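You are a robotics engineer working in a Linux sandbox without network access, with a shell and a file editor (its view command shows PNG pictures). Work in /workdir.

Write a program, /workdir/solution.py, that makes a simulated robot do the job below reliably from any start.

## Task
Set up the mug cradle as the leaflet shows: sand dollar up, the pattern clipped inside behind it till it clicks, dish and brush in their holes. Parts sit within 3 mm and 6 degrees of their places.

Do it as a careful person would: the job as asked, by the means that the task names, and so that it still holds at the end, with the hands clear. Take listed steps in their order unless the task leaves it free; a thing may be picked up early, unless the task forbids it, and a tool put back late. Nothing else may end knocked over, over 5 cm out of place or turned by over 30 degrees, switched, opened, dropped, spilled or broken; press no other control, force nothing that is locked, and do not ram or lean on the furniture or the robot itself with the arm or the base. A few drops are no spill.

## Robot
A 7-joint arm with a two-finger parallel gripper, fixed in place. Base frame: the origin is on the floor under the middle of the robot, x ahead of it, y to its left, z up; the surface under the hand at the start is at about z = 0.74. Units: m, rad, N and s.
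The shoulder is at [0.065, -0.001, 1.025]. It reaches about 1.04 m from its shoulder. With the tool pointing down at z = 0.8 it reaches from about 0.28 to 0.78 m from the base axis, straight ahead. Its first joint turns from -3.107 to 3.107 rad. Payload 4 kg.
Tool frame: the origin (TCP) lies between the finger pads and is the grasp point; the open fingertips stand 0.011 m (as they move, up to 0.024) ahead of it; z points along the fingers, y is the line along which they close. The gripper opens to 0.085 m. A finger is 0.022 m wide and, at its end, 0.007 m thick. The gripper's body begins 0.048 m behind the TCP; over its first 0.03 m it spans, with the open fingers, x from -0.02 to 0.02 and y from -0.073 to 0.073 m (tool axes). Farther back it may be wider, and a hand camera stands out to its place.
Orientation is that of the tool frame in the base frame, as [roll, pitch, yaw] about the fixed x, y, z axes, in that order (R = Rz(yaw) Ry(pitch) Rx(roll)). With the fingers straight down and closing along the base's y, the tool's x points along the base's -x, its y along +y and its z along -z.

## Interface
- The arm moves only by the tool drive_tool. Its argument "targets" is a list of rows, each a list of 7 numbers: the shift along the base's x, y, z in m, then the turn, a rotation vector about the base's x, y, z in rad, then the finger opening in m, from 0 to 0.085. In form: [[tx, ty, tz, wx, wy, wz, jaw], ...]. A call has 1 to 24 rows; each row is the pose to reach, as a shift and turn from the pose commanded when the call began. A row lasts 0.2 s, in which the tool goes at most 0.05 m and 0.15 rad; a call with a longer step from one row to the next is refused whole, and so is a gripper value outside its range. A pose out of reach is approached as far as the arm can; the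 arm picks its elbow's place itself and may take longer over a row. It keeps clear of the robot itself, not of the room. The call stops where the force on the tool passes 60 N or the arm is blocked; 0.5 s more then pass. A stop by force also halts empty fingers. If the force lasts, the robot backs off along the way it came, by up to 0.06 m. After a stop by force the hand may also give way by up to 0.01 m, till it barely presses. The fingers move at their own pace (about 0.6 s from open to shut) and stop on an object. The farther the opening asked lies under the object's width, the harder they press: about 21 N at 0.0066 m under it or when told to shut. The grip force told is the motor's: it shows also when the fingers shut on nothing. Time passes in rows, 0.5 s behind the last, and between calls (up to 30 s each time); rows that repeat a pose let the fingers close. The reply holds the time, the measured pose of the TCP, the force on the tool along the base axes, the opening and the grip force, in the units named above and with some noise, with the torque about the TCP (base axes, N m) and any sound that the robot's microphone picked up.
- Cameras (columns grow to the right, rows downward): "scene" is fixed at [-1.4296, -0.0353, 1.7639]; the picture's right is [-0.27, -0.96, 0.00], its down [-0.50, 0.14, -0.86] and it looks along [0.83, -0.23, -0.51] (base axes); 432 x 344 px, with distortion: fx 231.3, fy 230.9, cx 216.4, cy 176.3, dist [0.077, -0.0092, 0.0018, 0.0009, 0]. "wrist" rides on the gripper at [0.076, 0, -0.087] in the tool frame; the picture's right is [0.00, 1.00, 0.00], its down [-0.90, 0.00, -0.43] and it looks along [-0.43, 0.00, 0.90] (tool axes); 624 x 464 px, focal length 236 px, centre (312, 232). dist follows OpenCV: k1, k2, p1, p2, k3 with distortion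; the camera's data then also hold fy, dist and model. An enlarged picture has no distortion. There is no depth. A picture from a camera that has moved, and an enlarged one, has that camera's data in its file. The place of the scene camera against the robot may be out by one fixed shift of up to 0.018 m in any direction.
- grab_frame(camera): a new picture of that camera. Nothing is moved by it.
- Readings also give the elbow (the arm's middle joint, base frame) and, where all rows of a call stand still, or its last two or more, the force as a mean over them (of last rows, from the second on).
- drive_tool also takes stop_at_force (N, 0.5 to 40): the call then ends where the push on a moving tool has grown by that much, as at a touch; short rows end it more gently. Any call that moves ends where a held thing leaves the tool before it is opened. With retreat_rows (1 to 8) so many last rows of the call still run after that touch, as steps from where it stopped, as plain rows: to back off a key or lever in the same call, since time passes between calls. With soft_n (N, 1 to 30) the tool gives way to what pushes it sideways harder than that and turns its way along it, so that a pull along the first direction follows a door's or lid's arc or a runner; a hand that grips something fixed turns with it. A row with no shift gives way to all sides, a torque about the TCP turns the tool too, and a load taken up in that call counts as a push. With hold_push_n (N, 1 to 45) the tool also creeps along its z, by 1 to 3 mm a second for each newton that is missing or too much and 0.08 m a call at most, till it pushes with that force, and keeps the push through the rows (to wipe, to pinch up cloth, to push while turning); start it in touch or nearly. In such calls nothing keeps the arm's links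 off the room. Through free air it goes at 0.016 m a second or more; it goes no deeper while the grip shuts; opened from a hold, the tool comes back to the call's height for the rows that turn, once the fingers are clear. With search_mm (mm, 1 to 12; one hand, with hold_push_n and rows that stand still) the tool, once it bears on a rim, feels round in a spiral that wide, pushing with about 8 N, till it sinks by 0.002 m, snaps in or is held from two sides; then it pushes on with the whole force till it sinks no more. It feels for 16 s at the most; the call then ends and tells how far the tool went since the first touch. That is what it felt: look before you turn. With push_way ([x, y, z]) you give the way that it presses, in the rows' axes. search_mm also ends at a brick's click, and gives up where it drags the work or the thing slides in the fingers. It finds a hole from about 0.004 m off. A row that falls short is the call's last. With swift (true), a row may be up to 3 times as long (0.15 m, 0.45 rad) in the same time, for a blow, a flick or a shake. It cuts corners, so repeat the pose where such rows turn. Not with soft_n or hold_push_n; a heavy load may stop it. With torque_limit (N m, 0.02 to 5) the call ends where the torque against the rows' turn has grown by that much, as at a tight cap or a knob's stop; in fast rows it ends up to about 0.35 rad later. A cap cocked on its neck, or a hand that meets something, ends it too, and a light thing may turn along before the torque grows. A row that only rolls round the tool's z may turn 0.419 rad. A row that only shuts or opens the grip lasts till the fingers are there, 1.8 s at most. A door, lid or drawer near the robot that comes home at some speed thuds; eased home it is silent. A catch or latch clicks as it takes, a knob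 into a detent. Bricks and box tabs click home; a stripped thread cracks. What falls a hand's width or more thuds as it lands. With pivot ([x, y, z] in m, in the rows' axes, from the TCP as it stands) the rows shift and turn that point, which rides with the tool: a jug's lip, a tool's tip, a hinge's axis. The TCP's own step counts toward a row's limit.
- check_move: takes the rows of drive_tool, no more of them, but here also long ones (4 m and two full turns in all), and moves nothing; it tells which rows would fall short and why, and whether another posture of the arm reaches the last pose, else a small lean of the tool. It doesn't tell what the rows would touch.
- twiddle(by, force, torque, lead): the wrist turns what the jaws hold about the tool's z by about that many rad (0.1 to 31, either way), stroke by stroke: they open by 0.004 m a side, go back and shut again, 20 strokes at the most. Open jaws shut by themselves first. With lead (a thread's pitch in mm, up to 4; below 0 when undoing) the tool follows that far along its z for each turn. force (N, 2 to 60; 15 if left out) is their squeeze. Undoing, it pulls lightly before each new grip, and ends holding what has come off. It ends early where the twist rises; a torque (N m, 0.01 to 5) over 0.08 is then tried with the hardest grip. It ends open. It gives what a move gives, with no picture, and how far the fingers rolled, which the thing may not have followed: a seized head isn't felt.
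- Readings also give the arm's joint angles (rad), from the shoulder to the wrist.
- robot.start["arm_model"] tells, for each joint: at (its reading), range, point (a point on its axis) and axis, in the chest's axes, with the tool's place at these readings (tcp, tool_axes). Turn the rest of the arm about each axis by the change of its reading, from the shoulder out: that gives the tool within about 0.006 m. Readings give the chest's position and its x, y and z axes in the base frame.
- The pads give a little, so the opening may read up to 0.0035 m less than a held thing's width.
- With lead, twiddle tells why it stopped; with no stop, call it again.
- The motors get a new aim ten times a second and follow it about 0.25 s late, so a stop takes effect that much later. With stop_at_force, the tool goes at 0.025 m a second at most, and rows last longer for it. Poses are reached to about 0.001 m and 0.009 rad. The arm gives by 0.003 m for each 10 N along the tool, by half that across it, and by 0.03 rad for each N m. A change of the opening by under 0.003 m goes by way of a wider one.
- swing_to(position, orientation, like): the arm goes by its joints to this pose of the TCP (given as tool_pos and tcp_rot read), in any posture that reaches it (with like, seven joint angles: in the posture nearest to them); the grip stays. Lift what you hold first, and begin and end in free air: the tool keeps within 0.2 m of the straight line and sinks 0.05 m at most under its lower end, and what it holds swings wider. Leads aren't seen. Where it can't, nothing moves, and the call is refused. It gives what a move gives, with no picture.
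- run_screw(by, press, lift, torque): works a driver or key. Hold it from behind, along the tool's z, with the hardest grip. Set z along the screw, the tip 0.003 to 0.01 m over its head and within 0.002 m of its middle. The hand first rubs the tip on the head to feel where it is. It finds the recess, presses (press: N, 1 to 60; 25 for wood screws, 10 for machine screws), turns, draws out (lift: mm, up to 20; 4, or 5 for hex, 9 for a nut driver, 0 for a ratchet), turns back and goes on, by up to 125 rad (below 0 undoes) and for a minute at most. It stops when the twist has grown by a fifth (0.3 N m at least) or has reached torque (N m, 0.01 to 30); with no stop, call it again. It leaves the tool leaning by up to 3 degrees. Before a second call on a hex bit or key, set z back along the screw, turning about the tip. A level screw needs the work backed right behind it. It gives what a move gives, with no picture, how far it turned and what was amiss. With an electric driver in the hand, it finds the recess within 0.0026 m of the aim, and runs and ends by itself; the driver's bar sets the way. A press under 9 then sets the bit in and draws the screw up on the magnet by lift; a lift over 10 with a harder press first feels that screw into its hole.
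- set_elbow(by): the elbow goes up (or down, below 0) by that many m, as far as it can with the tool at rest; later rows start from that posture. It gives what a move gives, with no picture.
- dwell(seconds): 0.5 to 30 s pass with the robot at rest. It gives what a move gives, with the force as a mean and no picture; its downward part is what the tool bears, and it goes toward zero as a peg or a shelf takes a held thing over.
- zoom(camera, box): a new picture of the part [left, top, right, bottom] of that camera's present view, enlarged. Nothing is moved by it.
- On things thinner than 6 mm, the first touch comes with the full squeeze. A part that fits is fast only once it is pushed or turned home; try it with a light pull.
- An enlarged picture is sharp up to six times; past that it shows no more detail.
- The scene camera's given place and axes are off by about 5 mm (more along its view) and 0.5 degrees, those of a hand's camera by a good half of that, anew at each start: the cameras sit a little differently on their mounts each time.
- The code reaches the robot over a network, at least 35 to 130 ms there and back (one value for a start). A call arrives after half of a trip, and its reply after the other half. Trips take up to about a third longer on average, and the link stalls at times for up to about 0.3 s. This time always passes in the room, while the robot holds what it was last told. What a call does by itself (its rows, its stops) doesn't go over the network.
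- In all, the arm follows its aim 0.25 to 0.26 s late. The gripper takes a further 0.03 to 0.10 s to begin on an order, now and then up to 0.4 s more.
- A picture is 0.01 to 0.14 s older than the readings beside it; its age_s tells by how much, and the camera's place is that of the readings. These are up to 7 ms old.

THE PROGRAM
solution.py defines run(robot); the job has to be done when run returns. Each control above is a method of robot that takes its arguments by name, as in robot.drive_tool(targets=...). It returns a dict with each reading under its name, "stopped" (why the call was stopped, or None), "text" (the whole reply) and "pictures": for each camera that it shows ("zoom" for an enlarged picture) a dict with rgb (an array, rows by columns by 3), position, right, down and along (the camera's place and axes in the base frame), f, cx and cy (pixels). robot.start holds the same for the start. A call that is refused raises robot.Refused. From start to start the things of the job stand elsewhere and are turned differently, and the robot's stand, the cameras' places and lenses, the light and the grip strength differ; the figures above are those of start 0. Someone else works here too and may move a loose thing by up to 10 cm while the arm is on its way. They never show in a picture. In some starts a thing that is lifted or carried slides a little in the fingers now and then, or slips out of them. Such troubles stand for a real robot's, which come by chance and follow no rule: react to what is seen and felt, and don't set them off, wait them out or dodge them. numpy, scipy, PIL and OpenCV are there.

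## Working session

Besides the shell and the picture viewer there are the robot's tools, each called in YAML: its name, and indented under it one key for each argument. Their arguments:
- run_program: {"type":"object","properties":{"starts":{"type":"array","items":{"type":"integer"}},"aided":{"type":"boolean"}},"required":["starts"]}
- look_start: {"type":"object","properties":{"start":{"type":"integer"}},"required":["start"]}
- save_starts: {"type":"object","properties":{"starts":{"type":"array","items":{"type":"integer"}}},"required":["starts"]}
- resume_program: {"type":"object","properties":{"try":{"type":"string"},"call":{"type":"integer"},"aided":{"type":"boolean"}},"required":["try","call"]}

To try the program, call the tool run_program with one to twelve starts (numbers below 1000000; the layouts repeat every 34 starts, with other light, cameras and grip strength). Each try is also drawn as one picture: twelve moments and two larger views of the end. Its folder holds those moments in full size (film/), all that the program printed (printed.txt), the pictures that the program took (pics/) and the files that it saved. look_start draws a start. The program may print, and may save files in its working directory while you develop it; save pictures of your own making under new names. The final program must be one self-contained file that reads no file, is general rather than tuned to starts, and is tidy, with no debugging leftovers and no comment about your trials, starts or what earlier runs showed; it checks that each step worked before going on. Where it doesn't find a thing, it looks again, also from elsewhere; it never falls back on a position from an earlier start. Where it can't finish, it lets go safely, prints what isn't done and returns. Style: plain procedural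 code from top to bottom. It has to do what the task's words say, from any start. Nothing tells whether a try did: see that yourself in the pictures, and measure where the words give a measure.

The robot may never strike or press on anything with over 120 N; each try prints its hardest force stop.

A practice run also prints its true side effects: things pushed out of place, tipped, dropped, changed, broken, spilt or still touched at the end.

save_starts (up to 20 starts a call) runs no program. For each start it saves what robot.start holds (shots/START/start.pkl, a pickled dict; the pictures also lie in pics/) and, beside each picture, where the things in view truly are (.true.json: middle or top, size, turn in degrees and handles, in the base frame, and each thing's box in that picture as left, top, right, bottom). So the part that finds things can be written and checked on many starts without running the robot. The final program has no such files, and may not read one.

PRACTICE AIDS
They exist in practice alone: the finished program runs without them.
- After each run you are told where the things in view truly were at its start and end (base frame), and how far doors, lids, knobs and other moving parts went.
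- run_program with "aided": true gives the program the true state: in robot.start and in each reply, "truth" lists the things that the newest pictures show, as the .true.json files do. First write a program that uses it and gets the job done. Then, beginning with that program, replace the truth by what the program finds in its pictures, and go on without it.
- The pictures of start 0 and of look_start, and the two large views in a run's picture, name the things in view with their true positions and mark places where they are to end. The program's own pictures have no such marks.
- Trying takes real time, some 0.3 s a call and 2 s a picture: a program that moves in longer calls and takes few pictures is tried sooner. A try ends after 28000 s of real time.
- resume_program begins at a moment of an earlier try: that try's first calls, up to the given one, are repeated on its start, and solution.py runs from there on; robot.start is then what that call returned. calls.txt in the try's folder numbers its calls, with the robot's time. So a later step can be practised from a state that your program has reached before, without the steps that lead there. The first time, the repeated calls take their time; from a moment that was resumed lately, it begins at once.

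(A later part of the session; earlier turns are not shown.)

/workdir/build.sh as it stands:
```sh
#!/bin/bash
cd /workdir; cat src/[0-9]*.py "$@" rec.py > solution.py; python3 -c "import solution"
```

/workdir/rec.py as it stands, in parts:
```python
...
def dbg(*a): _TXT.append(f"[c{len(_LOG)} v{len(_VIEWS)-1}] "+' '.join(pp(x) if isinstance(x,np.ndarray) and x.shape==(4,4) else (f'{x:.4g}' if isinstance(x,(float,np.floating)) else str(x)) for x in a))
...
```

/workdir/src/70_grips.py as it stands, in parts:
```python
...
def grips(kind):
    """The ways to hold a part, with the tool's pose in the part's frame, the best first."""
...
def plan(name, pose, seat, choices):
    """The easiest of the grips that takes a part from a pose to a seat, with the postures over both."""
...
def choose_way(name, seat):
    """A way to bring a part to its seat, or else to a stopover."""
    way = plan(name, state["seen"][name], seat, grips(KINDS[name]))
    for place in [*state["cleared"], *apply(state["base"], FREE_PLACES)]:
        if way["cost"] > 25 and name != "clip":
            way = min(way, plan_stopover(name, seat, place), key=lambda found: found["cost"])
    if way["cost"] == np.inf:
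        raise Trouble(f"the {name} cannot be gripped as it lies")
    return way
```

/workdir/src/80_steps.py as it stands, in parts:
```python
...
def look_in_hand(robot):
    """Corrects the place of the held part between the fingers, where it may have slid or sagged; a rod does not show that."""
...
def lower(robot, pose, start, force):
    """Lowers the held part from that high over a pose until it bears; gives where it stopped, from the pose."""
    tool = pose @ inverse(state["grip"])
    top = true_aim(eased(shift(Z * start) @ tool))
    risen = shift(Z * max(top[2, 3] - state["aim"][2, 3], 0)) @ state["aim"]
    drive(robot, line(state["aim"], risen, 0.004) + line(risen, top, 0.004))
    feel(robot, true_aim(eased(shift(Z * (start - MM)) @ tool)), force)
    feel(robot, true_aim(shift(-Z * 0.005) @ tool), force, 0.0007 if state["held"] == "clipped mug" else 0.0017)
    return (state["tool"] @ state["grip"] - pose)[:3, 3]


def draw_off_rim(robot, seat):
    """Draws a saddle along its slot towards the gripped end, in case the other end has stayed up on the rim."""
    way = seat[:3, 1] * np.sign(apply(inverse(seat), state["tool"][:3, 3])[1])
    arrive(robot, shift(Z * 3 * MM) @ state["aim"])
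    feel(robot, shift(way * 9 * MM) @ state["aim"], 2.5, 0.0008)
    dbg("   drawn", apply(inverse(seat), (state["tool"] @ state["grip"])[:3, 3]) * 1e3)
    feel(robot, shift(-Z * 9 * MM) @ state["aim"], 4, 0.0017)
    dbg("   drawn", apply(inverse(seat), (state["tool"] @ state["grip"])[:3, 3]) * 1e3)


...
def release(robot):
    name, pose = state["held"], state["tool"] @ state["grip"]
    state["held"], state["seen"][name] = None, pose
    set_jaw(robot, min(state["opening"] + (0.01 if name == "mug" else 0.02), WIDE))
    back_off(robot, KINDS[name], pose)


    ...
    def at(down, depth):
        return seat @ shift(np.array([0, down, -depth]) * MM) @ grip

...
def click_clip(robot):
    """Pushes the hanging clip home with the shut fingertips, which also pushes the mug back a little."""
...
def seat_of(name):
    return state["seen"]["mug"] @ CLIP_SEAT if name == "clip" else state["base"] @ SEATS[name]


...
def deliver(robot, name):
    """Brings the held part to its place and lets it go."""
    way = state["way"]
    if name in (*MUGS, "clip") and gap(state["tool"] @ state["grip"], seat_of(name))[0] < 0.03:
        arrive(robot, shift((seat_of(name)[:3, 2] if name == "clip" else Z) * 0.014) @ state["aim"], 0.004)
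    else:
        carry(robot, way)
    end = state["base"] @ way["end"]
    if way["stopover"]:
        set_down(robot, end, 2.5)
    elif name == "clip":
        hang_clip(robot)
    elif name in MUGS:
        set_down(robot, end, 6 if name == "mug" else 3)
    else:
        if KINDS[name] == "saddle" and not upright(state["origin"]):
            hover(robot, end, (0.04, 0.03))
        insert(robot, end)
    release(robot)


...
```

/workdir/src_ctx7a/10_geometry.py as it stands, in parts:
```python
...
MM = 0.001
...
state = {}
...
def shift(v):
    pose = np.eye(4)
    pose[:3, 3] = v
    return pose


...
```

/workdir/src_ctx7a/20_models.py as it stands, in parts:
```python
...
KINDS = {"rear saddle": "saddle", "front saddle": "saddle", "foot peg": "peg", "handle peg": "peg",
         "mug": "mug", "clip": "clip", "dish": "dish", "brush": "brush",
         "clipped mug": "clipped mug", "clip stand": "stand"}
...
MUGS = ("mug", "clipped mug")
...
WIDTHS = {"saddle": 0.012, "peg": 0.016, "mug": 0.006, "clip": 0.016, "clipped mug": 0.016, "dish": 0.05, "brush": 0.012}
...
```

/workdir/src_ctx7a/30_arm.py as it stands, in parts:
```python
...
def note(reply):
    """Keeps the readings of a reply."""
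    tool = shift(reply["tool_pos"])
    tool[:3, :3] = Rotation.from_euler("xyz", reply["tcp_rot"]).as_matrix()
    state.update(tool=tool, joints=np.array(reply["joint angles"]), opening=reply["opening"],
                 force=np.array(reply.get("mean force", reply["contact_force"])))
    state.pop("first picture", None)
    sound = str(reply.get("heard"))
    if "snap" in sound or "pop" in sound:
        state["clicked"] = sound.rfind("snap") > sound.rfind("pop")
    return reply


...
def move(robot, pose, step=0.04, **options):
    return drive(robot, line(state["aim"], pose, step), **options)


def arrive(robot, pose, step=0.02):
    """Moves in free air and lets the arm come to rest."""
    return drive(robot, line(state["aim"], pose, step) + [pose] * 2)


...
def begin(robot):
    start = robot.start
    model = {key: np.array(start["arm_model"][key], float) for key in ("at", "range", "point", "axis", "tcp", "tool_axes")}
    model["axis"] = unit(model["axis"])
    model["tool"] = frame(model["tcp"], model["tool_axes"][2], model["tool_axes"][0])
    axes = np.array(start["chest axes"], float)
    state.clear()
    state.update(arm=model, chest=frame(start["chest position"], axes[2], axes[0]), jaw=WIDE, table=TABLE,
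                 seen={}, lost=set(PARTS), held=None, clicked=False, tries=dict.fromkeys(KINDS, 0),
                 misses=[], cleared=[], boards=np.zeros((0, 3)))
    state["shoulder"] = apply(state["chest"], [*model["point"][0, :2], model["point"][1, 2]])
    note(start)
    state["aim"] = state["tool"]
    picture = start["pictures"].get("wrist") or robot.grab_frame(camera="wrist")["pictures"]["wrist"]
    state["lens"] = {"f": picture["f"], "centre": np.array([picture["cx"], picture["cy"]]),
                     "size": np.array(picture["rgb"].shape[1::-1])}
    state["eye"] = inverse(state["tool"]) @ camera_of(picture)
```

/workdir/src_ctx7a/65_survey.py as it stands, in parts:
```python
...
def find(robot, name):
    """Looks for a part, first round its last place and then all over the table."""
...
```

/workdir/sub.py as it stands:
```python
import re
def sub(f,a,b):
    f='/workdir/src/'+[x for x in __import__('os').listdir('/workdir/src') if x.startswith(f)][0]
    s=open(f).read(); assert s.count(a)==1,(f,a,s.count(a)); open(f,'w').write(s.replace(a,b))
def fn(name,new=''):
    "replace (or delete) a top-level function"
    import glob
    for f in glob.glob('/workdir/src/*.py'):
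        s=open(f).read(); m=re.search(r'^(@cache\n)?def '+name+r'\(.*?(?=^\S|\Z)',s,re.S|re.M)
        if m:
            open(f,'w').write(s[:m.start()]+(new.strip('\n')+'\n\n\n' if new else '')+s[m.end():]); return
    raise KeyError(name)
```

```bash
cd /workdir; grep -v travel runs/048*/dbg.txt | cut -c1-150 | head -60; python3 sm.py 048 | cut -c1-230
```

```text
[c8 v2] detect clip [435.   83.3 895. ] [-77.7  -7.5 173.7] 0.8445
[c14 v5] detect clip [434.6  83.6 894.7] [-78.5  -7.4 174.4] 0.7618
[c14 v5] PLAN clip False 2.106 [ 0.  -2.5 28.8] [-180.  -30.   90.] [-0.5   0.54  0.01  1.87 -0.74  1.34 -0.81] [-0.64  0.68  0.02  1.83 -0.74  1.36 -
[c15 v5]    ! ['out of reach, approached as far as the arm can: row 1']
[c17 v6] look at clip [1.6 0.2 0.1] [ 0.7 -5.9  1.2] 0.6434
[c20 v7] look at clip [-1.6  0.3  2.3] [-0.8  5.8 -1.2] 0.6757
[c22 v7] gripped 0.0164 [-0.06 -0.09  0.18]
[c24 v8] in hand [ 0.1  0.6 -0.1] [-0.1 -0.2  0.3] 0.8879
[c25 v9] look at mug [-0.5 -0.2 -0.5] [ 0.2 -0.2  0. ] 0.9016
[c27 v10] look at mug [ 0.1 -0.  -0.1] [0. 0. 0.] 0.8462
[c29 v11] in hand [ 0.  0. -0.] [ 0.  0. -0.] 0.8803
[c31 v11]    push -0.5 1.5 1.878 1.033 [0.31 1.2  1.28]
[c32 v11]    push 1.237 2.763 4.764 2.194 [ 0.    1.4  -0.09]
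[c33 v11]    push 3.163 3.837 7.735 3.876 [-0.05  1.17 -1.59]
[c36 v11] PLAN push 0.5972 [  0.  -26.6  30.8] [-180.  -56.   90.] [-0.31  0.31  0.01  1.88 -0.51  1.15 -1.05]
[c38 v12] look at mug [ 0.   0.5 -1.1] [-0.2  0.1  0.2] 0.9781
[c39 v13] look at clip [-0.2  0.3  2.3] [-0.   0.6 -0.1] 0.5117
[c42 v13]    push 7 9 18.22 7.839 [-1.39  0.96 -3.51]
[c43 v13]    push 9.648 9.352 18.87 8.863 [-1.39  0.83 -5.14]
[c44 v13]    push 11.83 10.17 20.32 9.768 [-1.97  0.49 -6.34]
[c44 v13]    ! ['heard: snap']
[c45 v13]    push 13.89 11.11 22.69 11.62 [-1.97  0.26 -7.42]
[c49 v14] look at mug [0.  0.3 1.9] [-0.   0.1 -0.1] 0.9926
[c55 v17] track base True [ 0.3  0.  -0. ] [ 0.  0. -0.] 0.9053
[c55 v17] inspect rear saddle [-0.2  0.3 -0.2] [-0.5  0.5  0. ] 0.8333
[c55 v17] inspect front saddle [-0.4 -0.   0.3] [-0.2 -0.2 -0.4] 0.9512
[c55 v17] inspect foot peg [0.1 0.1 0.3] [-0.5 -8.   0. ] 0.9814
[c55 v17] inspect handle peg [-0.2 -0.1  0.8] [-0.5 -0.7  0. ] 0.6802
[c55 v17] inspect clipped mug [ 0.2  0.6 -7.2] [ 0.5  0.1 -0.5] 0.9396
[c55 v17] PLAN clipped mug False 1.101 [  0.   59.9 123.1] [-180.  -30.  -90.] [-0.55  0.57  0.01  1.91 -0.8   1.35 -0.59] [-0.5   0.49  0.    1.92 -0
[c58 v18] look at clipped mug [ 0.1 -0.2  0.1] [0.2 0.  0. ] 0.92
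[c61 v19] look at clipped mug [ 0.1 -0.   0.3] [-0.1  0.   0. ] 0.9265
[c63 v19] gripped 0.0159 [-0.34 -0.01 -0.06]
[c65 v20] in hand [-0.8 -1.1  0.4] [-0.6  1.1  1.6] 0.9135
[c67 v21] in hand [ 0.4 -0.3  0.1] [-0.2 -0.3 -0.3] 0.9423
[c69 v22] in hand [-0.1 -0.5  0.2] [-0.4  0.1  0.5] 0.9423
[c71 v22]    ! ['heard: pop']
[c72 v22]    set down [-1.4   0.89  0.02] [ 0.3  0.5 -2.5]
[c80 v25] track base True [-0.4  0.1 -0. ] [ 0.   0.  -0.1] 0.9708
[c80 v25] inspect rear saddle [-0.3  0.3 -0.6] [ 0.3 -2.   0.9] 0.68
[c80 v25] inspect front saddle [-0.1 -0.   0.2] [-0.4 -0.2  0.2] 0.9186
[c80 v25] inspect foot peg [ 0.6 -0.1  0.5] [-0.6 -7.8  0. ] 0.9641
[c80 v25] inspect handle peg [-0.5 -0.4  1. ] [-0.8 -0.1 -0. ] 0.6058
[c80 v25] inspect mug [ 0.2 -0.2  1. ] [ 0.2 -0.1 -0.8] 0.9274
[c86 v28] detect clip [432.1  78.8 895.1] [-79.1  -5.2 176.8] 0.7849
[c86 v28] PLAN clip False 2.015 [ 0.  -5.5 28.8] [-180.  -30.   90.] [-0.51  0.55  0.01  1.85 -0.73  1.36 -0.75] [-0.65  0.68  0.02  1.83 -0.73  1.37 
[c87 v28]    ! ['out of reach, approached as far as the arm can: row 1']
[c89 v29] look at clip [1.4 0.2 0.4] [ 0.3 -3.2  0.6] 0.7349
[c92 v30] look at clip [-1.   0.2  1.5] [-0.4  3.9 -0.8] 0.6811
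[c94 v30] gripped 0.0159 [-0.12 -0.03 -0.08]
[c94 v30]    ! ['heard: snap']
[c96 v31] in hand [-0.2  0.1 -4. ] [-0.6  0.1 -0.3] 0.8759
[c97 v32] look at mug [-0.1  0.1  4.1] [-0.1  0.   0. ] 0.3818
[c97 v32] TROUBLE the mug is not where it was
[c97 v32] Traceback (most recent call last):
  File "solution.py", line 2035, in run
    try: _run(_Rec(robot))
         ~~~~^^^^^^^^^^^^^
  File "solution.py", line 1985, in run
    if not attempt(robot, install, name) and state["held"] and state["tries"][name] % 2 == 0:
048_start138 c p cm <c71 v22    ! ['heard: pop']> c <c97 v32 mug is not where it was> <c97 v32 Traceback (most recent cal> Fmax 4@71
      st0 pt8 st6 mug(-35.5,8.2)t83 dt0 bt0 clip(-15.5,-10.8)t77 mug(-21.5,8.9)t82 clip(-2.4,-12.1)t79
```

```bash
cd /workdir; sed -n '62,75p;93,96p' runs/048_start138/log.txt | sed -e 's/q\[[^]]*\]//' -e 's/: the force.*got//' | grep -v zoom | cut -c1-200; python3 - <<'EOF'
import glob,re
for f in sorted(glob.glob('/workdir/runs/04[3-8]*/dbg.txt')):
    L=open(f).read().split('\n'); G=open(f.replace('dbg','log')).read().split('\n'); on=False
    for l in L:
        if 'PLAN' in l: on='clipped' in l; pl=l
        if on and 'set down' in l:
            c=int(re.match(r'\[c(\d+)',l)[1]); g=G[c-1]; g0=G[c-2]
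            print(f[14:26],re.search(r'\] \[ *-?180\. +(\S+)',pl)[1],l[l.find('down')+5:],re.search(r'M\[.*?\] o\S+ g\S+',g)[0],re.search(r'M\[.*?\]',g0)[0],'POP'*('pop' in g+G[c]))
EOF
```

```text
62 drive 1  t574.7 p[0.4305, 0.0568, 0.905] F[0.3, -0.1, -0.9] M[0.03, -0.03, 0.01] o0.0402 g0.2    take/close_in/move/drive
63 drive 2  t576.1 p[0.4305, 0.0568, 0.9049] F[-0.1, 0.2, 0.4] M[-0.03, 0.03, 0.0] o0.0159 g23.9   ['mean force: [-0.34, -0.01, -0.06]'] take/close_in/set_jaw/drive
64 drive 6  t577.9 p[0.4306, 0.0568, 0.9192] F[0.0, 0.3, -3.2] M[-0.25, 0.04, 0.02] o0.0159 g23.6   ['mean force: [-0.32, -0.26, -3.27]'] install/deliver/arrive/drive
66 drive 3  t579.3 p[0.4295, 0.05, 0.9214] F[0.6, -0.1, -3.9] M[-0.24, 0.03, -0.01] o0.0159 g24.0   ['mean force: [0.17, -0.06, -2.88]'] set_down/hover/arrive/drive
68 drive 3  t580.8 p[0.4297, 0.0503, 0.9177] F[-0.2, -0.6, -3.1] M[-0.28, 0.02, 0.01] o0.0159 g24.0   ['mean force: [0.35, -0.27, -3.51]'] set_down/hover/arrive/drive
70 drive 2  t582.0 p[0.4296, 0.0492, 0.9138] F[0.5, 0.1, -2.5] M[-0.26, 0.05, -0.01] o0.0159 g23.7    deliver/set_down/lower/drive
71 drive 1 {'stop_at_force': 3} t582.7 p[0.4299, 0.0503, 0.9122] F[0.1, 1.0, -3.9] M[-0.24, 0.04, 0.0] o0.0159 g24.2    lower/feel/move/drive
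72 drive 17 {'stop_at_force': 3} t586.2 p[0.43, 0.0514, 0.9057] F[0.3, 0.5, -2.5] M[-0.05, -0.01, 0.0] o0.0159 g23.2  stopped in row 15"] lower/feel/move/drive
73 drive 2  t587.4 p[0.4301, 0.0512, 0.905] F[0.1, 0.4, -0.5] M[-0.03, 0.01, -0.02] o0.0358 g0.0   ['mean force: [0.09, 0.3, -0.02]'] deliver/release/set_jaw/drive
74 drive 9  t589.8 p[0.4292, 0.0208, 0.9483] F[0.3, 0.3, -0.3] M[-0.02, -0.03, 0.01] o0.0358 g0.0   ['mean force: [0.03, -0.01, 0.12]'] deliver/release/back_off/drive
75 drive 11  t592.7 p[0.4242, 0.0531, 1.0542] F[-0.4, 0.5, -0.6] M[-0.02, -0.01, 0.01] o0.0358 g0.0   ['mean force: [0.28, -0.16, 0.33]'] look_round/look_from/travel/drive
93 drive 1  t627.5 p[0.4303, 0.0492, 0.9064] F[0.4, -0.2, 0.0] M[0.07, 0.03, -0.02] o0.04 g0.0    take/close_in/move/drive
94 drive 2  t628.9 p[0.4303, 0.0495, 0.9067] F[0.4, -0.1, 0.0] M[0.02, 0.02, 0.04] o0.0159 g24.0   ['mean force: [-0.12, -0.03, -0.08]'] take/close_in/set_jaw/drive
95 drive 6  t630.6 p[0.4297, 0.0354, 0.9082] F[-1.2, -0.7, 1.9] M[0.1, -0.06, 0.07] o0.0159 g23.5   ['mean force: [-0.45, 0.18, 0.84]', 'heard: snap'] install/deliver/arrive/drive
043_start106 -30. [-0.89 -0.65 -0.57] [ 0.2 -1.3 -1. ] M[-0.05, 0.09, 0.04] o0.016 g32.4 M[-0.18, 0.17, -0.01] 
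044_start108 -30. [-1.76  0.56 -0.2 ] [-0.1 -0.3 -2.2] M[-0.18, -0.05, 0.04] o0.0159 g34.8 M[-0.21, -0.13, -0.02] 
044_start108 -30. [ 0.26  0.66 -0.26] [ 0.2 -0.3 -1.5] M[-0.1, -0.07, -0.04] o0.0159 g35.2 M[-0.24, -0.14, 0.02] 
044_start110 -60. [0.12 0.45 0.57] [-0.3 -0.4 -1.3] M[0.08, 0.01, 0.0] o0.0159 g23.9 M[0.18, 0.15, 0.0] 
044_start111 -30. [-1.4   0.03  0.36] [ 0.7 -0.1 -2.2] M[-0.1, -0.04, -0.03] o0.0159 g44.3 M[-0.2, 0.03, 0.01] 
044_start114 68. [-0.05 -0.69  2.4 ] [-0.1  0.2 -0.9] M[-0.19, 0.19, 0.01] o0.016 g40.1 M[-0.16, 0.19, -0.02] 
044_start115 -60. [-0.59 -0.29  0.14] [-0.3 -0.3 -2.4] M[0.14, 0.05, -0.01] o0.0161 g42.5 M[0.19, 0.18, -0.02] 
044_start118 76. [ 0.25 -0.29  1.76] [ 0.3  0.2 -2.4] M[-0.03, 0.05, -0.05] o0.0158 g32.4 M[-0.08, 0.2, -0.03] 
044_start118 76. [-2.27 -1.05  2.11] [ 0.  -0.6 -2.4] M[-0.05, 0.1, -0.02] o0.0162 g33.2 M[-0.12, 0.23, -0.02] 
044_start119 -30. [-0.71 -0.13 -0.12] [ 0.7 -0.3 -2.3] M[-0.07, -0.11, 0.0] o0.016 g27.7 M[-0.17, -0.12, 0.03] 
045_start121 -30. [ 0.41 -0.21 -0.11] [ 0.7  0.4 -2.8] M[-0.06, -0.07, 0.0] o0.0159 g31.9 M[-0.17, -0.17, -0.01] 
045_start125 -30. [-0.93  0.2   0.29] [-1.   0.1 -1.9] M[-0.13, -0.06, 0.03] o0.0158 g27.2 M[-0.2, -0.15, 0.01] 
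045_start126 60. [-0.18 -0.08  2.  ] [ 0.   0.5 -2.5] M[-0.16, 0.16, 0.03] o0.0161 g24.7 M[-0.17, 0.19, 0.05] 
045_start127 -30. [-1.04 -0.04  0.14] [ 0.  -0.6 -2.1] M[-0.1, -0.07, 0.03] o0.0161 g21.8 M[-0.2, -0.13, 0.01] 
045_start128 64. [ 0.27 -0.22  1.25] [-0.2  0.6 -2.1] M[0.17, 0.1, 0.04] o0.016 g34.1 M[0.21, 0.08, -0.01] 
045_start128 64. [-0.32  0.22  2.25] [ 1.5  0.6 -2.5] M[0.23, 0.08, 0.03] o0.0161 g33.3 M[0.13, 0.12, 0.01] 
045_start129 -76. [ 0.45  0.24 -1.19] [-0.6  0.  -2.5] M[0.11, -0.12, 0.0] o0.0162 g34.9 M[0.16, -0.17, -0.03] 
045_start131 -30. [ 0.52 -0.17 -0.76] [ 0.   0.5 -1.8] M[-0.15, -0.07, 0.02] o0.0162 g44.9 M[-0.17, -0.17, 0.0] 
046_start113 -68. [-0.29 -0.47  0.67] [ 0.4 -0.1 -2.1] M[0.07, -0.08, -0.02] o0.0163 g41.5 M[0.21, -0.11, -0.04] 
046_start42/ 60. [-0.66  1.12  2.63] [-0.4  0.3 -1.9] M[0.0, 0.19, 0.01] o0.0159 g21.6 M[0.2, 0.12, -0.02] 
046_start45/ -68. [-0.35 -0.48  0.71] [-0.4 -0.4 -1.3] M[0.05, -0.05, 0.0] o0.016 g31.0 M[0.2, -0.07, -0.03] 
046_start45/ -68. [ 0.6  -0.73  0.66] [-0.6 -0.5 -1.9] M[0.06, -0.12, 0.05] o0.0161 g30.4 M[0.2, -0.11, -0.01] 
046_start47/ -30. [ 0.66  0.75 -0.35] [ 0.2  0.  -2.9] M[0.13, 0.04, -0.05] o0.0162 g24.7 M[0.17, 0.11, 0.0] 
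046_start54/ -76. [ 0.45 -1.05  0.36] [-0.4 -0.2 -1.8] M[0.09, -0.08, -0.06] o0.0159 g33.5 M[0.12, -0.16, -0.02] 
046_start60/ 64. [-0.07 -0.18  2.28] [ 0.6  0.2 -2.1] M[0.2, 0.11, -0.03] o0.016 g20.5 M[0.2, 0.11, 0.02] 
046_start61/ -76. [-0.08  0.94  0.43] [ 0.7  0.1 -1.2] M[0.14, -0.05, 0.01] o0.0159 g24.7 M[0.16, -0.14, 0.0] 
046_start62/ -72. [-0.14  0.31  0.63] [-0.4 -0.6 -2.4] M[0.09, -0.05, 0.0] o0.0158 g30.7 M[0.16, -0.17, 0.02] 
046_start79/ -68. [-1.25 -0.27  0.65] [-0.7 -1.  -2.2] M[0.12, -0.08, 0.02] o0.0161 g35.8 M[0.19, -0.12, -0.02] 
046_start79/ -68. [-1.33  0.32  0.54] [ 0.3  0.2 -2.1] M[0.16, -0.04, -0.05] o0.016 g35.7 M[0.18, -0.15, -0.05] 
046_start95/ -76. [-0.58 -0.39  0.24] [ 0.4  0.4 -2.4] M[0.14, -0.05, -0.01] o0.016 g33.2 M[0.15, -0.14, 0.0] 
047_start122 -76. [ 0.15  0.22 -0.8 ] [ 0.1 -0.6 -1.6] M[0.15, -0.15, 0.04] o0.0158 g28.1 M[0.11, -0.22, -0.01] 
047_start135 60. [-0.38 -0.35  3.24] [ 0.9 -0.3 -1.3] M[-0.1, 0.16, 0.01] o0.016 g20.8 M[-0.18, 0.17, -0.02] 
047_start136 68. [-0.29  0.17  2.26] [ 0.8  0.  -4.8] M[-0.09, 0.23, 0.0] o0.016 g22.7 M[-0.13, 0.2, 0.02] 
047_start137 -30. [-0.57  0.47 -0.59] [-0.4  0.1 -2.4] M[-0.17, -0.03, 0.02] o0.0159 g33.7 M[-0.23, 0.02, 0.01] 
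047_start137 -30. [-0.62  0.09  0.54] [-0.2 -0.1 -2.3] M[-0.2, 0.0, 0.0] o0.0161 g33.2 M[-0.24, 0.02, -0.01] 
047_start137 -30. [-0.01  0.23  0.32] [ 0.4  0.4 -2.2] M[-0.1, 0.03, -0.02] o0.0159 g34.3 M[-0.23, 0.02, 0.0] 
047_start138 -30. [-0.49  0.38  0.38] [-0.3 -0.3 -2. ] M[-0.06, 0.04, -0.03] o0.0159 g24.0 M[-0.22, 0.04, 0.02] POP
047_start138 -30. [-1.21  0.48  0.03] [ 0.2  0.2 -1.1] M[-0.02, 0.01, -0.03] o0.016 g23.8 M[-0.21, 0.03, -0.01] POP
047_start141 -30. [-0.02 -0.15  0.68] [-0.7  0.6 -1.7] M[-0.07, -0.08, 0.0] o0.0161 g30.8 M[-0.12, -0.19, -0.02] 
047_start141 -30. [-0.25 -0.36  0.71] [-1.  -0.3 -2.1] M[-0.03, -0.11, 0.01] o0.016 g30.9 M[-0.14, -0.18, 0.0] 
047_start141 -30. [-1.29  0.55  0.93] [ 0.1 -0.1 -1.1] M[-0.14, -0.11, 0.01] o0.0159 g31.5 M[-0.15, -0.21, 0.0] 
047_start142 -30. [-1.31 -0.01  1.18] [ 0.  -0.1 -1. ] M[0.0, -0.18, 0.02] o0.016 g37.6 M[-0.17, -0.17, 0.02] 
048_start138 -30. [-1.4   0.89  0.02] [ 0.3  0.5 -2.5] M[-0.05, -0.01, 0.0] o0.0159 g23.2 M[-0.24, 0.04, 0.0] POP
```

```bash
cd /workdir; cat > e.py <<'EOF'
from sub import *
sub('30','''        state["clicked"] = sound.rfind("snap") > sound.rfind("pop")
''','''        state.update(clicked=sound.rfind("snap") > sound.rfind("pop"), popped=state["popped"] or "pop" in sound)
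''')
sub('30','''clicked=False, tries=dict.fromkeys(KINDS, 0),
                 misses''','''clicked=False, popped=False,
                 tries=dict.fromkeys(KINDS, 0), misses''')
sub('70','''    """A way to bring a part to its seat, or else to a stopover."""
    way = plan(name, state["seen"][name], seat, grips(KINDS[name]))
''','''    """A way to bring a part to its seat, or else to a stopover; a clip that has popped off is no handle for the mug."""
    way = plan(name, state["seen"][name], seat, grips("mug" if name in MUGS and state["popped"] else KINDS[name]))
''')
sub('80','''(0.01 if name == "mug" else 0.02)''','''(0.01 if by_the_rim() else 0.02)''')
sub('80','''6 if name == "mug" else 3)''','''6 if by_the_rim() else 3)''')
sub('80''',''','') if 0 else None
sub('80''' if 0 else '80',''', 0.0007 if state["held"] == "clipped mug" else 0.0017)''',''', 0.0017)''')
EOF
sed -i '$ d' e.py; sed -i '$ d' e.py; cat >> e.py <<'EOF'
sub('80',', 0.0007 if state["held"] == "clipped mug" else 0.0017)',', 0.0017)')
sub('80','''def release(robot):''','''def by_the_rim():
    return state["way"]["grip"].width == WIDTHS["mug"]


def release(robot):''')
sub('80','''        arrive(robot, shift((seat_of(name)[:3, 2] if name == "clip" else Z) * 0.014) @ state["aim"], 0.004)
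''','''        arrive(robot, shift(seat_of(name)[:3, 2] * 0.005 if name == "clip" else Z * 0.014) @ state["aim"], 0.004)
''')
sub('80','''    for higher in (0, 1.5 * MM, 3 * MM):
        look_in_hand(robot)
''','''    for higher in (0, 1.5 * MM, 3 * MM):
        if state["clicked"]:
            return
        look_in_hand(robot)
''')
sub('80','''    move(robot, at(-1, depth - 0.6 * pushing) if bearing_down > 3 else at(down, -17), 0.0025)
    return bearing_down > 3
''','''    bore = bearing_down > 3 or state["clicked"]
    move(robot, at(-1, depth - 0.6 * pushing) if bore else at(down, -17), 0.0025)
    return bore
''')
sub('80','''    if name == "clip":
        click_clip(robot)
''','''    if name == "clip" and not state["clicked"]:
        click_clip(robot)
''')
EOF
python3 e.py; grep -n "MOST_TRIES =" src/*; grep -n "steps()" src/*
```

```text
src/10_geometry.py:19:MOST_TRIES = 10
src/80_steps.py:340:def steps():
src/80_steps.py:368:    names = [name for name in steps() if name != "clip" and near_seat(name, 20, 15)]
src/80_steps.py:502:def open_steps():
src/80_steps.py:503:    return [name for name in steps() if not done(name)]
src/80_steps.py:508:    names = [name for name in open_steps() if state["tries"][name] < MOST_TRIES or not near_seat(name, 6, 10)]
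src/80_steps.py:523:    print(f"Not done: {', '.join(open_steps())}." if open_steps() else "The cradle is set up.")
```

```bash
cd /workdir; cat > e.py <<'EOF'
from sub import *
sub('80','''    way = state["way"]
    if name in (*MUGS''','''    way = state["way"]
    if name == "clip" and state["clicked"]:
        return release(robot)
    if name in (*MUGS''')
EOF
python3 e.py; ./build.sh
```

```text
(no output)
```

run_program:
  starts: [138,139,143,144,145,146,147,148,149,150,151,152]
  aided: true

```text
start 138: the program ran to its end; ended at 527 s after 285 calls; force stops 0; side effects: none; picture: runs/049_start138/film.png
truly, at the start (base frame, m): cradle base middle [0.443, 0.082, 0.75], turned -93.0 degrees; notched saddle middle [0.478, 0.469, 0.779], turned -89.0 degrees; red peg middle [0.421, 0.332, 0.787], turned -89.0 degrees; notched saddle middle [0.479, 0.409, 0.779], turned -89.0 degrees; red peg middle [0.541, 0.335, 0.787], turned -89.0 degrees; frosted glass mug middle [0.504, -0.169, 0.805], turned -64.0 degrees; paint dish middle [0.407, -0.229, 0.77], turned -84.0 degrees; chubby blue brush middle [0.422, -0.318, 0.821], turned -84.0 degrees; pattern clip middle [0.612, -0.282, 0.816], turned -84.0 degrees; cradle parts board middle [0.48, 0.399, 0.749], turned -89.0 degrees
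truly, at the end (base frame, m): cradle base middle [0.443, 0.082, 0.75], turned -93.0 degrees; notched saddle middle [0.431, 0.082, 0.784], turned 87.0 degrees; red peg middle [0.435, 0.174, 0.791], turned -101.0 degrees; notched saddle middle [0.433, 0.134, 0.783], turned -93.0 degrees; red peg middle [0.522, 0.097, 0.791], turned -81.0 degrees; frosted glass mug middle [0.453, 0.119, 0.837], turned 178.0 degrees; paint dish middle [0.388, -0.003, 0.762], turned 163.0 degrees; chubby blue brush middle [0.498, -0.019, 0.825], turned -77.0 degrees; pattern clip middle [0.432, 0.101, 0.89], turned 178.0 degrees; cradle parts board middle [0.48, 0.399, 0.749], turned -89.0 degrees
The cradle is set up.

start 139: the program ran to its end; ended at 572 s after 298 calls; force stops 0; side effects: none; picture: runs/049_start139/film.png
truly, at the start (base frame, m): cradle base middle [0.347, 0.404, 0.75], turned -51.0 degrees; notched saddle middle [0.123, 0.707, 0.779], turned -44.0 degrees; red peg middle [0.178, 0.569, 0.787], turned -44.0 degrees; notched saddle middle [0.166, 0.665, 0.779], turned -44.0 degrees; frosted glass mug middle [0.602, 0.282, 0.805], turned -31.0 degrees; paint dish middle [0.552, 0.18, 0.77], turned -51.0 degrees; chubby blue brush middle [0.612, 0.113, 0.821], turned -51.0 degrees; pattern clip middle [0.753, 0.244, 0.816], turned -51.0 degrees; cradle parts board middle [0.173, 0.658, 0.749], turned -44.0 degrees
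truly, at the end (base frame, m): cradle base middle [0.347, 0.404, 0.75], turned -51.0 degrees; notched saddle middle [0.338, 0.396, 0.783], turned 129.0 degrees; red peg middle [0.395, 0.467, 0.791], turned -95.0 degrees; notched saddle middle [0.305, 0.436, 0.783], turned 129.0 degrees; red peg middle [0.28, 0.467, 0.791], turned -167.0 degrees; frosted glass mug middle [0.33, 0.437, 0.837], turned -140.0 degrees; paint dish middle [0.364, 0.303, 0.762], turned -163.0 degrees; chubby blue brush middle [0.456, 0.366, 0.825], turned -41.0 degrees; pattern clip middle [0.327, 0.41, 0.889], turned -140.0 degrees; cradle parts board middle [0.173, 0.657, 0.749], turned -44.0 degrees
Trouble: the foot peg slipped out of the fingers.
The cradle is set up.

start 143: the program ran to its end; ended at 572 s after 300 calls; force stops 0; side effects: none; picture: runs/049_start143/film.png
truly, at the start (base frame, m): cradle base middle [0.434, 0.195, 0.75], turned -92.0 degrees; notched saddle middle [0.504, 0.589, 0.779], turned -99.0 degrees; red peg middle [0.424, 0.465, 0.787], turned -99.0 degrees; notched saddle middle [0.495, 0.53, 0.779], turned -99.0 degrees; red peg middle [0.543, 0.447, 0.787], turned -99.0 degrees; frosted glass mug middle [0.543, -0.08, 0.805], turned -77.0 degrees; paint dish middle [0.434, -0.116, 0.77], turned -97.0 degrees; chubby blue brush middle [0.428, -0.206, 0.821], turned -97.0 degrees; pattern clip middle [0.603, -0.228, 0.798], turned 97.0 degrees; mug board middle [0.524, -0.127, 0.789], turned -97.0 degrees; leaflet middle [0.8, 0.16, 0.873], turned -94.0 degrees
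truly, at the end (base frame, m): cradle base middle [0.434, 0.195, 0.75], turned -92.0 degrees; notched saddle middle [0.422, 0.195, 0.783], turned 88.0 degrees; red peg middle [0.425, 0.287, 0.791], turned -131.0 degrees; notched saddle middle [0.424, 0.247, 0.783], turned 88.0 degrees; red peg middle [0.512, 0.209, 0.791], turned -151.0 degrees; frosted glass mug middle [0.444, 0.232, 0.837], turned 178.0 degrees; paint dish middle [0.38, 0.109, 0.762], turned 171.0 degrees; chubby blue brush middle [0.49, 0.095, 0.825], turned -89.0 degrees; pattern clip middle [0.423, 0.214, 0.889], turned 178.0 degrees; cradle parts board middle [0.493, 0.52, 0.749], turned -99.0 degrees
The cradle is set up.

start 144: the program ran to its end; ended at 596 s after 321 calls; force stops 0; side effects: none; picture: runs/049_start144/film.png
truly, at the start (base frame, m): cradle base middle [0.411, 0.453, 0.75], turned 132.0 degrees; notched saddle middle [0.113, 0.733, 0.779], turned -51.0 degrees; red peg middle [0.151, 0.59, 0.787], turned -51.0 degrees; notched saddle middle [0.151, 0.686, 0.779], turned -51.0 degrees; red peg middle [0.244, 0.666, 0.787], turned -51.0 degrees; frosted glass mug middle [0.6, 0.293, 0.805], turned -22.0 degrees; paint dish middle [0.567, 0.183, 0.77], turned -42.0 degrees; chubby blue brush middle [0.637, 0.126, 0.821], turned -42.0 degrees; pattern clip middle [0.755, 0.279, 0.816], turned -42.0 degrees; mug board middle [0.627, 0.25, 0.789], turned -42.0 degrees
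truly, at the end (base frame, m): cradle base middle [0.411, 0.453, 0.75], turned 132.0 degrees; notched saddle middle [0.42, 0.462, 0.783], turned -48.0 degrees; red peg middle [0.366, 0.389, 0.791], turned -119.0 degrees; notched saddle middle [0.455, 0.423, 0.783], turned 132.0 degrees; frosted glass mug middle [0.428, 0.422, 0.837], turned 42.0 degrees; paint dish middle [0.389, 0.552, 0.762], turned -10.0 degrees; chubby blue brush middle [0.301, 0.485, 0.825], turned 10.0 degrees; pattern clip middle [0.431, 0.45, 0.889], turned 42.0 degrees
The cradle is set up.

start 145: the program ran to its end; ended at 481 s after 258 calls; force stops 0; side effects: none; picture: runs/049_start145/film.png
truly, at the start (base frame, m): cradle base middle [0.468, 0.07, 0.75], turned -90.0 degrees; notched saddle middle [0.44, 0.471, 0.779], turned -78.0 degrees; red peg middle [0.408, 0.327, 0.787], turned -78.0 degrees; notched saddle middle [0.452, 0.413, 0.779], turned -78.0 degrees; red peg middle [0.526, 0.351, 0.787], turned -78.0 degrees; frosted glass mug middle [0.527, -0.176, 0.805], turned 174.0 degrees; paint dish middle [0.391, -0.219, 0.77], turned -86.0 degrees; chubby blue brush middle [0.402, -0.308, 0.821], turned -86.0 degrees; pattern clip middle [0.593, -0.28, 0.816], turned -86.0 degrees; mug board middle [0.481, -0.213, 0.789], turned -86.0 degrees
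truly, at the end (base frame, m): cradle base middle [0.468, 0.07, 0.75], turned -90.0 degrees; notched saddle middle [0.456, 0.07, 0.783], turned 90.0 degrees; red peg middle [0.456, 0.162, 0.791], turned -88.0 degrees; notched saddle middle [0.456, 0.122, 0.783], turned -90.0 degrees; red peg middle [0.546, 0.088, 0.791], turned -128.0 degrees; frosted glass mug middle [0.476, 0.106, 0.837], turned -180.0 degrees; paint dish middle [0.418, -0.017, 0.762], turned 164.0 degrees; chubby blue brush middle [0.527, -0.027, 0.825], turned -77.0 degrees; pattern clip middle [0.456, 0.087, 0.889], turned -180.0 degrees; cradle parts board middle [0.454, 0.403, 0.749], turned -78.0 degrees
The cradle is set up.

start 146: the program ran to its end; ended at 508 s after 269 calls; force stops 0; side effects: none; picture: runs/049_start146/film.png
truly, at the start (base frame, m): cradle base middle [0.317, 0.416, 0.75], turned -45.0 degrees; notched saddle middle [0.014, 0.696, 0.779], turned -50.0 degrees; red peg middle [0.054, 0.554, 0.787], turned -50.0 degrees; notched saddle middle [0.052, 0.65, 0.779], turned -50.0 degrees; red peg middle [0.147, 0.631, 0.787], turned -50.0 degrees; frosted glass mug middle [0.511, 0.264, 0.805], turned -27.0 degrees; paint dish middle [0.468, 0.158, 0.77], turned -47.0 degrees; chubby blue brush middle [0.533, 0.096, 0.821], turned -47.0 degrees; pattern clip middle [0.676, 0.243, 0.798], turned -46.0 degrees; cradle parts board middle [0.059, 0.642, 0.749], turned -50.0 degrees; leaflet middle [0.542, 0.612, 0.873], turned -46.0 degrees
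truly, at the end (base frame, m): cradle base middle [0.317, 0.416, 0.75], turned -45.0 degrees; notched saddle middle [0.309, 0.407, 0.783], turned -45.0 degrees; red peg middle [0.36, 0.483, 0.791], turned -122.0 degrees; notched saddle middle [0.272, 0.444, 0.783], turned -45.0 degrees; red peg middle [0.243, 0.472, 0.791], turned -75.0 degrees; frosted glass mug middle [0.297, 0.447, 0.837], turned -135.0 degrees; paint dish middle [0.344, 0.318, 0.762], turned -152.0 degrees; chubby blue brush middle [0.428, 0.388, 0.825], turned -32.0 degrees; pattern clip middle [0.297, 0.419, 0.889], turned -135.0 degrees; cradle parts board middle [0.059, 0.642, 0.749], turned -50.0 degrees
Trouble: the rear saddle slipped out of the fingers.
The cradle is set up.

start 147: the program ran to its end; ended at 578 s after 293 calls; force stops 0; side effects: none; picture: runs/049_start147/film.png
truly, at the start (base frame, m): cradle base middle [0.252, 0.431, 0.75], turned 70.0 degrees; notched saddle middle [-0.026, 0.714, 0.779], turned -36.0 degrees; red peg middle [0.048, 0.586, 0.787], turned -36.0 degrees; notched saddle middle [0.022, 0.679, 0.779], turned -36.0 degrees; red peg middle [0.118, 0.684, 0.787], turned -36.0 degrees; frosted glass mug middle [0.465, 0.278, 0.805], turned -26.0 degrees; paint dish middle [0.425, 0.171, 0.77], turned -46.0 degrees; chubby blue brush middle [0.491, 0.109, 0.821], turned -46.0 degrees; pattern clip middle [0.619, 0.254, 0.816], turned -46.0 degrees; cradle parts board middle [0.031, 0.673, 0.749], turned -36.0 degrees; leaflet middle [0.487, 0.632, 0.873], turned -43.0 degrees
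truly, at the end (base frame, m): cradle base middle [0.252, 0.431, 0.75], turned 70.0 degrees; notched saddle middle [0.264, 0.426, 0.783], turned -110.0 degrees; red peg middle [0.173, 0.441, 0.791], turned -27.0 degrees; notched saddle middle [0.246, 0.378, 0.783], turned -110.0 degrees; red peg middle [0.232, 0.34, 0.791], turned -106.0 degrees; frosted glass mug middle [0.232, 0.399, 0.837], turned -20.0 degrees; paint dish middle [0.329, 0.495, 0.762], turned -96.0 degrees; chubby blue brush middle [0.231, 0.543, 0.825], turned 63.0 degrees; pattern clip middle [0.257, 0.41, 0.889], turned -20.0 degrees; mug board middle [0.49, 0.233, 0.789], turned -46.0 degrees
The cradle is set up.

start 148: the program ran to its end; ended at 544 s after 283 calls; force stops 0; side effects: none; picture: runs/049_start148/film.png
truly, at the start (base frame, m): cradle base middle [0.332, 0.42, 0.75], turned -127.0 degrees; notched saddle middle [0.0, 0.652, 0.779], turned -33.0 degrees; red peg middle [0.081, 0.529, 0.787], turned -33.0 degrees; notched saddle middle [0.05, 0.62, 0.779], turned -33.0 degrees; red peg middle [0.146, 0.63, 0.787], turned -33.0 degrees; frosted glass mug middle [0.488, 0.233, 0.805], turned -27.0 degrees; paint dish middle [0.446, 0.127, 0.77], turned -47.0 degrees; chubby blue brush middle [0.511, 0.065, 0.821], turned -47.0 degrees; pattern clip middle [0.641, 0.206, 0.816], turned -47.0 degrees; cradle parts board middle [0.059, 0.615, 0.749], turned -33.0 degrees; leaflet middle [0.539, 0.618, 0.873], turned -49.0 degrees
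truly, at the end (base frame, m): cradle base middle [0.332, 0.42, 0.75], turned -128.0 degrees; notched saddle middle [0.322, 0.427, 0.783], turned 53.0 degrees; red peg middle [0.404, 0.387, 0.791], turned -40.0 degrees; notched saddle middle [0.354, 0.469, 0.783], turned -128.0 degrees; frosted glass mug middle [0.361, 0.444, 0.837], turned 142.0 degrees; paint dish middle [0.238, 0.381, 0.762], turned 45.0 degrees; chubby blue brush middle [0.32, 0.305, 0.825], turned -15.0 degrees; pattern clip middle [0.334, 0.441, 0.889], turned 142.0 degrees; leaflet middle [0.539, 0.618, 0.873], turned -49.0 degrees; cradle parts board middle [0.059, 0.615, 0.749], turned -33.0 degrees
The cradle is set up.

start 149: the program ran to its end; ended at 621 s after 322 calls; force stops 0; side effects: none; picture: runs/049_start149/film.png
truly, at the start (base frame, m): cradle base middle [0.26, 0.391, 0.75], turned 132.0 degrees; notched saddle middle [0.03, 0.711, 0.779], turned -49.0 degrees; red peg middle [0.073, 0.57, 0.787], turned -49.0 degrees; notched saddle middle [0.07, 0.666, 0.779], turned -49.0 degrees; red peg middle [0.164, 0.648, 0.787], turned -49.0 degrees; frosted glass mug middle [0.503, 0.253, 0.805], turned -23.0 degrees; paint dish middle [0.469, 0.144, 0.77], turned -43.0 degrees; chubby blue brush middle [0.539, 0.086, 0.821], turned -43.0 degrees; pattern clip middle [0.658, 0.238, 0.816], turned -43.0 degrees; cradle parts board middle [0.076, 0.658, 0.749], turned -49.0 degrees; leaflet middle [0.515, 0.633, 0.873], turned -41.0 degrees
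truly, at the end (base frame, m): cradle base middle [0.26, 0.391, 0.75], turned 132.0 degrees; notched saddle middle [0.269, 0.399, 0.783], turned 132.0 degrees; red peg middle [0.213, 0.327, 0.791], turned -25.0 degrees; notched saddle middle [0.303, 0.36, 0.783], turned -48.0 degrees; red peg middle [0.33, 0.331, 0.791], turned -50.0 degrees; frosted glass mug middle [0.278, 0.359, 0.837], turned 41.0 degrees; paint dish middle [0.238, 0.49, 0.762], turned -24.0 degrees; chubby blue brush middle [0.149, 0.424, 0.825], turned 88.0 degrees; pattern clip middle [0.28, 0.386, 0.89], turned 41.0 degrees; mug board middle [0.53, 0.209, 0.789], turned -43.0 degrees
Trouble: the handle peg slipped out of the fingers.
The cradle is set up.

start 150: the program ran to its end; ended at 762 s after 412 calls; force stops 0; side effects: none; picture: runs/049_start150/film.png
truly, at the start (base frame, m): cradle base middle [0.352, 0.38, 0.75], turned -45.0 degrees; notched saddle middle [0.048, 0.658, 0.779], turned -52.0 degrees; red peg middle [0.084, 0.515, 0.787], turned -52.0 degrees; notched saddle middle [0.085, 0.611, 0.779], turned -52.0 degrees; red peg middle [0.178, 0.588, 0.787], turned -52.0 degrees; frosted glass mug middle [0.516, 0.189, 0.805], turned -25.0 degrees; paint dish middle [0.477, 0.081, 0.77], turned -45.0 degrees; chubby blue brush middle [0.545, 0.021, 0.821], turned -45.0 degrees; pattern clip middle [0.67, 0.168, 0.816], turned -45.0 degrees; cradle parts board middle [0.091, 0.603, 0.749], turned -52.0 degrees
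truly, at the end (base frame, m): cradle base middle [0.352, 0.381, 0.75], turned -45.0 degrees; notched saddle middle [0.343, 0.372, 0.783], turned -45.0 degrees; red peg middle [0.395, 0.448, 0.791], turned -98.0 degrees; notched saddle middle [0.307, 0.409, 0.783], turned -45.0 degrees; red peg middle [0.279, 0.436, 0.791], turned -78.0 degrees; frosted glass mug middle [0.332, 0.412, 0.837], turned -135.0 degrees; paint dish middle [0.379, 0.282, 0.762], turned -150.0 degrees; chubby blue brush middle [0.463, 0.354, 0.825], turned -90.0 degrees; pattern clip middle [0.331, 0.384, 0.889], turned -135.0 degrees; cradle parts board middle [0.091, 0.603, 0.749], turned -52.0 degrees
Trouble: the brush slipped out of the fingers.
Trouble: the brush slipped out of the fingers.
The cradle is set up.

start 151: the program ran to its end; ended at 497 s after 266 calls; force stops 0; side effects: none; picture: runs/049_start151/film.png
truly, at the start (base frame, m): cradle base middle [0.352, 0.38, 0.75], turned -45.0 degrees; notched saddle middle [0.072, 0.62, 0.779], turned -49.0 degrees; red peg middle [0.116, 0.479, 0.787], turned -49.0 degrees; notched saddle middle [0.112, 0.575, 0.779], turned -49.0 degrees; red peg middle [0.206, 0.558, 0.787], turned -49.0 degrees; frosted glass mug middle [0.551, 0.221, 0.805], turned -35.0 degrees; paint dish middle [0.494, 0.122, 0.77], turned -55.0 degrees; chubby blue brush middle [0.55, 0.051, 0.821], turned -55.0 degrees; pattern clip middle [0.699, 0.173, 0.816], turned -55.0 degrees; mug board middle [0.568, 0.173, 0.789], turned -55.0 degrees
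truly, at the end (base frame, m): cradle base middle [0.352, 0.38, 0.75], turned -45.0 degrees; notched saddle middle [0.344, 0.372, 0.783], turned -45.0 degrees; red peg middle [0.395, 0.447, 0.791], turned -94.0 degrees; notched saddle middle [0.307, 0.408, 0.783], turned -45.0 degrees; red peg middle [0.279, 0.437, 0.791], turned -73.0 degrees; frosted glass mug middle [0.332, 0.412, 0.837], turned -135.0 degrees; paint dish middle [0.378, 0.283, 0.762], turned -140.0 degrees; chubby blue brush middle [0.464, 0.354, 0.825], turned -40.0 degrees; pattern clip middle [0.331, 0.384, 0.889], turned -135.0 degrees; cradle parts board middle [0.118, 0.567, 0.749], turned -49.0 degrees
The cradle is set up.

start 152: the program ran to its end; ended at 541 s after 290 calls; force stops 0; side effects: none; picture: runs/049_start152/film.png
truly, at the start (base frame, m): cradle base middle [0.313, 0.377, 0.75], turned -142.0 degrees; notched saddle middle [0.05, 0.649, 0.779], turned -39.0 degrees; red peg middle [0.118, 0.517, 0.787], turned -39.0 degrees; notched saddle middle [0.096, 0.611, 0.779], turned -39.0 degrees; red peg middle [0.193, 0.611, 0.787], turned -39.0 degrees; frosted glass mug middle [0.489, 0.222, 0.805], turned -15.0 degrees; paint dish middle [0.471, 0.109, 0.77], turned -35.0 degrees; chubby blue brush middle [0.547, 0.062, 0.821], turned -35.0 degrees; pattern clip middle [0.644, 0.229, 0.816], turned -35.0 degrees; leaflet middle [0.545, 0.564, 0.873], turned -40.0 degrees; cradle parts board middle [0.104, 0.605, 0.749], turned -39.0 degrees; mug board middle [0.522, 0.183, 0.789], turned -35.0 degrees
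truly, at the end (base frame, m): cradle base middle [0.313, 0.377, 0.75], turned -142.0 degrees; notched saddle middle [0.306, 0.386, 0.783], turned 38.0 degrees; red peg middle [0.375, 0.327, 0.791], turned -41.0 degrees; notched saddle middle [0.346, 0.419, 0.783], turned -141.0 degrees; frosted glass mug middle [0.347, 0.393, 0.837], turned 129.0 degrees; paint dish middle [0.214, 0.361, 0.762], turned 43.0 degrees; chubby blue brush middle [0.274, 0.27, 0.825], turned -16.0 degrees; pattern clip middle [0.319, 0.397, 0.889], turned 129.0 degrees; leaflet middle [0.545, 0.564, 0.873], turned -40.0 degrees; cradle parts board middle [0.104, 0.605, 0.749], turned -39.0 degrees
The cradle is set up.
```

```bash
cd /workdir; python3 sm.py 049 | cut -c1-230; grep drawn runs/049*/dbg.txt
```

```text
049_start138 rs2 fs5 fp2 hp2 m m c p d2 b2 Fmax 4@144
      st1 pt0 st0 pt0 mug(-37.5,8.0)t83 dt0 bt0 clip(-18.4,-12.0)t83
049_start139 rs2 fs4 fp <c95 v26 foot peg slipped out of th> fp2 hp2 m c p d2 b2 Fmax 4@172
      st0 pt0 st0 pt180 mug(-36.3,7.6)t83 dt0 bt0 clip(-17.2,-11.8)t83
049_start143 rs2 fs2 fp3 hp2 m m c p d2 b3 Fmax 4@136
      st0 pt0 st0 pt0 mug(-37.3,8.7)t83 dt0 bt0 clip(-18.6,-11.7)t83
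049_start144 rs2 fs2 fp5 hp2 m c p d2 cm cm b2 Fmax 4@140
      st0 pt0 st0 pt0 mug(-34.4,8.1)t83 dt0 bt0 clip(-15.6,-12.9)t83
049_start145 rs2 fs4 fp2 hp2 m c p d2 b2 Fmax 4@139
      st0 pt0 st0 pt0 mug(-36.0,8.0)t83 dt0 bt0 clip(-17.0,-12.0)t83
049_start146 rs <c26 v12 rear saddle slipped out of> rs2 fs2 fp2 hp2 m c p d2 b2 Fmax 4@150
      st0 pt0 st0 pt0 mug(-36.1,7.8)t83 dt0 bt0 clip(-16.3,-12.0)t83
049_start147 rs9 fs2 fp5 hp2 m c <c198 v49 REFUSED swing_to it found > p d2 b2 Fmax 4@164
      st0 pt0 st0 pt0 mug(-36.9,7.8)t83 dt0 bt0 clip(-18.0,-11.9)t83
049_start148 rs2 fs2 fp2 hp3 m c p cm d2 b3 Fmax 4@141
      st0 pt0 st0 pt0 mug(-36.8,8.1)t83 dt0 bt0 clip(-17.8,-11.4)t83
049_start149 rs2 fs2 fp2 hp <c97 v28 handle peg slipped out of > hp8 m c p cm d2 b2 s Fmax 4@162
      st0 pt0 st0 pt0 mug(-35.8,8.0)t83 dt0 bt0 clip(-17.1,-11.5)t83
049_start150 rs2 fs2 fp2 hp2 m m c p cm <c245 v73    ! ['heard: pop']> p cm d2 b <c343 v100 brush slipped out of the f> b <c365 v108 brush slipped out of the f> b4 Fmax 4@293
      st0 pt0 st0 pt0 mug(-36.1,7.8)t83 dt0 bt0 clip(-17.0,-12.7)t83
049_start151 rs2 fs2 fp2 hp4 m c p d2 b3 Fmax 4@144
      st0 pt0 st0 pt0 mug(-36.8,8.5)t83 dt0 bt0 clip(-17.7,-12.0)t83
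049_start152 rs5 fs2 fp3 hp2 m c p cm d2 b2 Fmax 5@224
      st0 pt0 st0 pt0 mug(-36.6,8.3)t83 dt0 bt0 clip(-17.0,-12.1)t83
runs/049_start138/dbg.txt:[c70 v19]    drawn [-0.58 -2.53  4.64]
runs/049_start138/dbg.txt:[c71 v19]    drawn [-0.31 -2.37  1.02]
runs/049_start139/dbg.txt:[c77 v22]    drawn [-0.02 -2.42  6.52]
runs/049_start139/dbg.txt:[c78 v22]    drawn [-0.01 -1.99  0.12]
```

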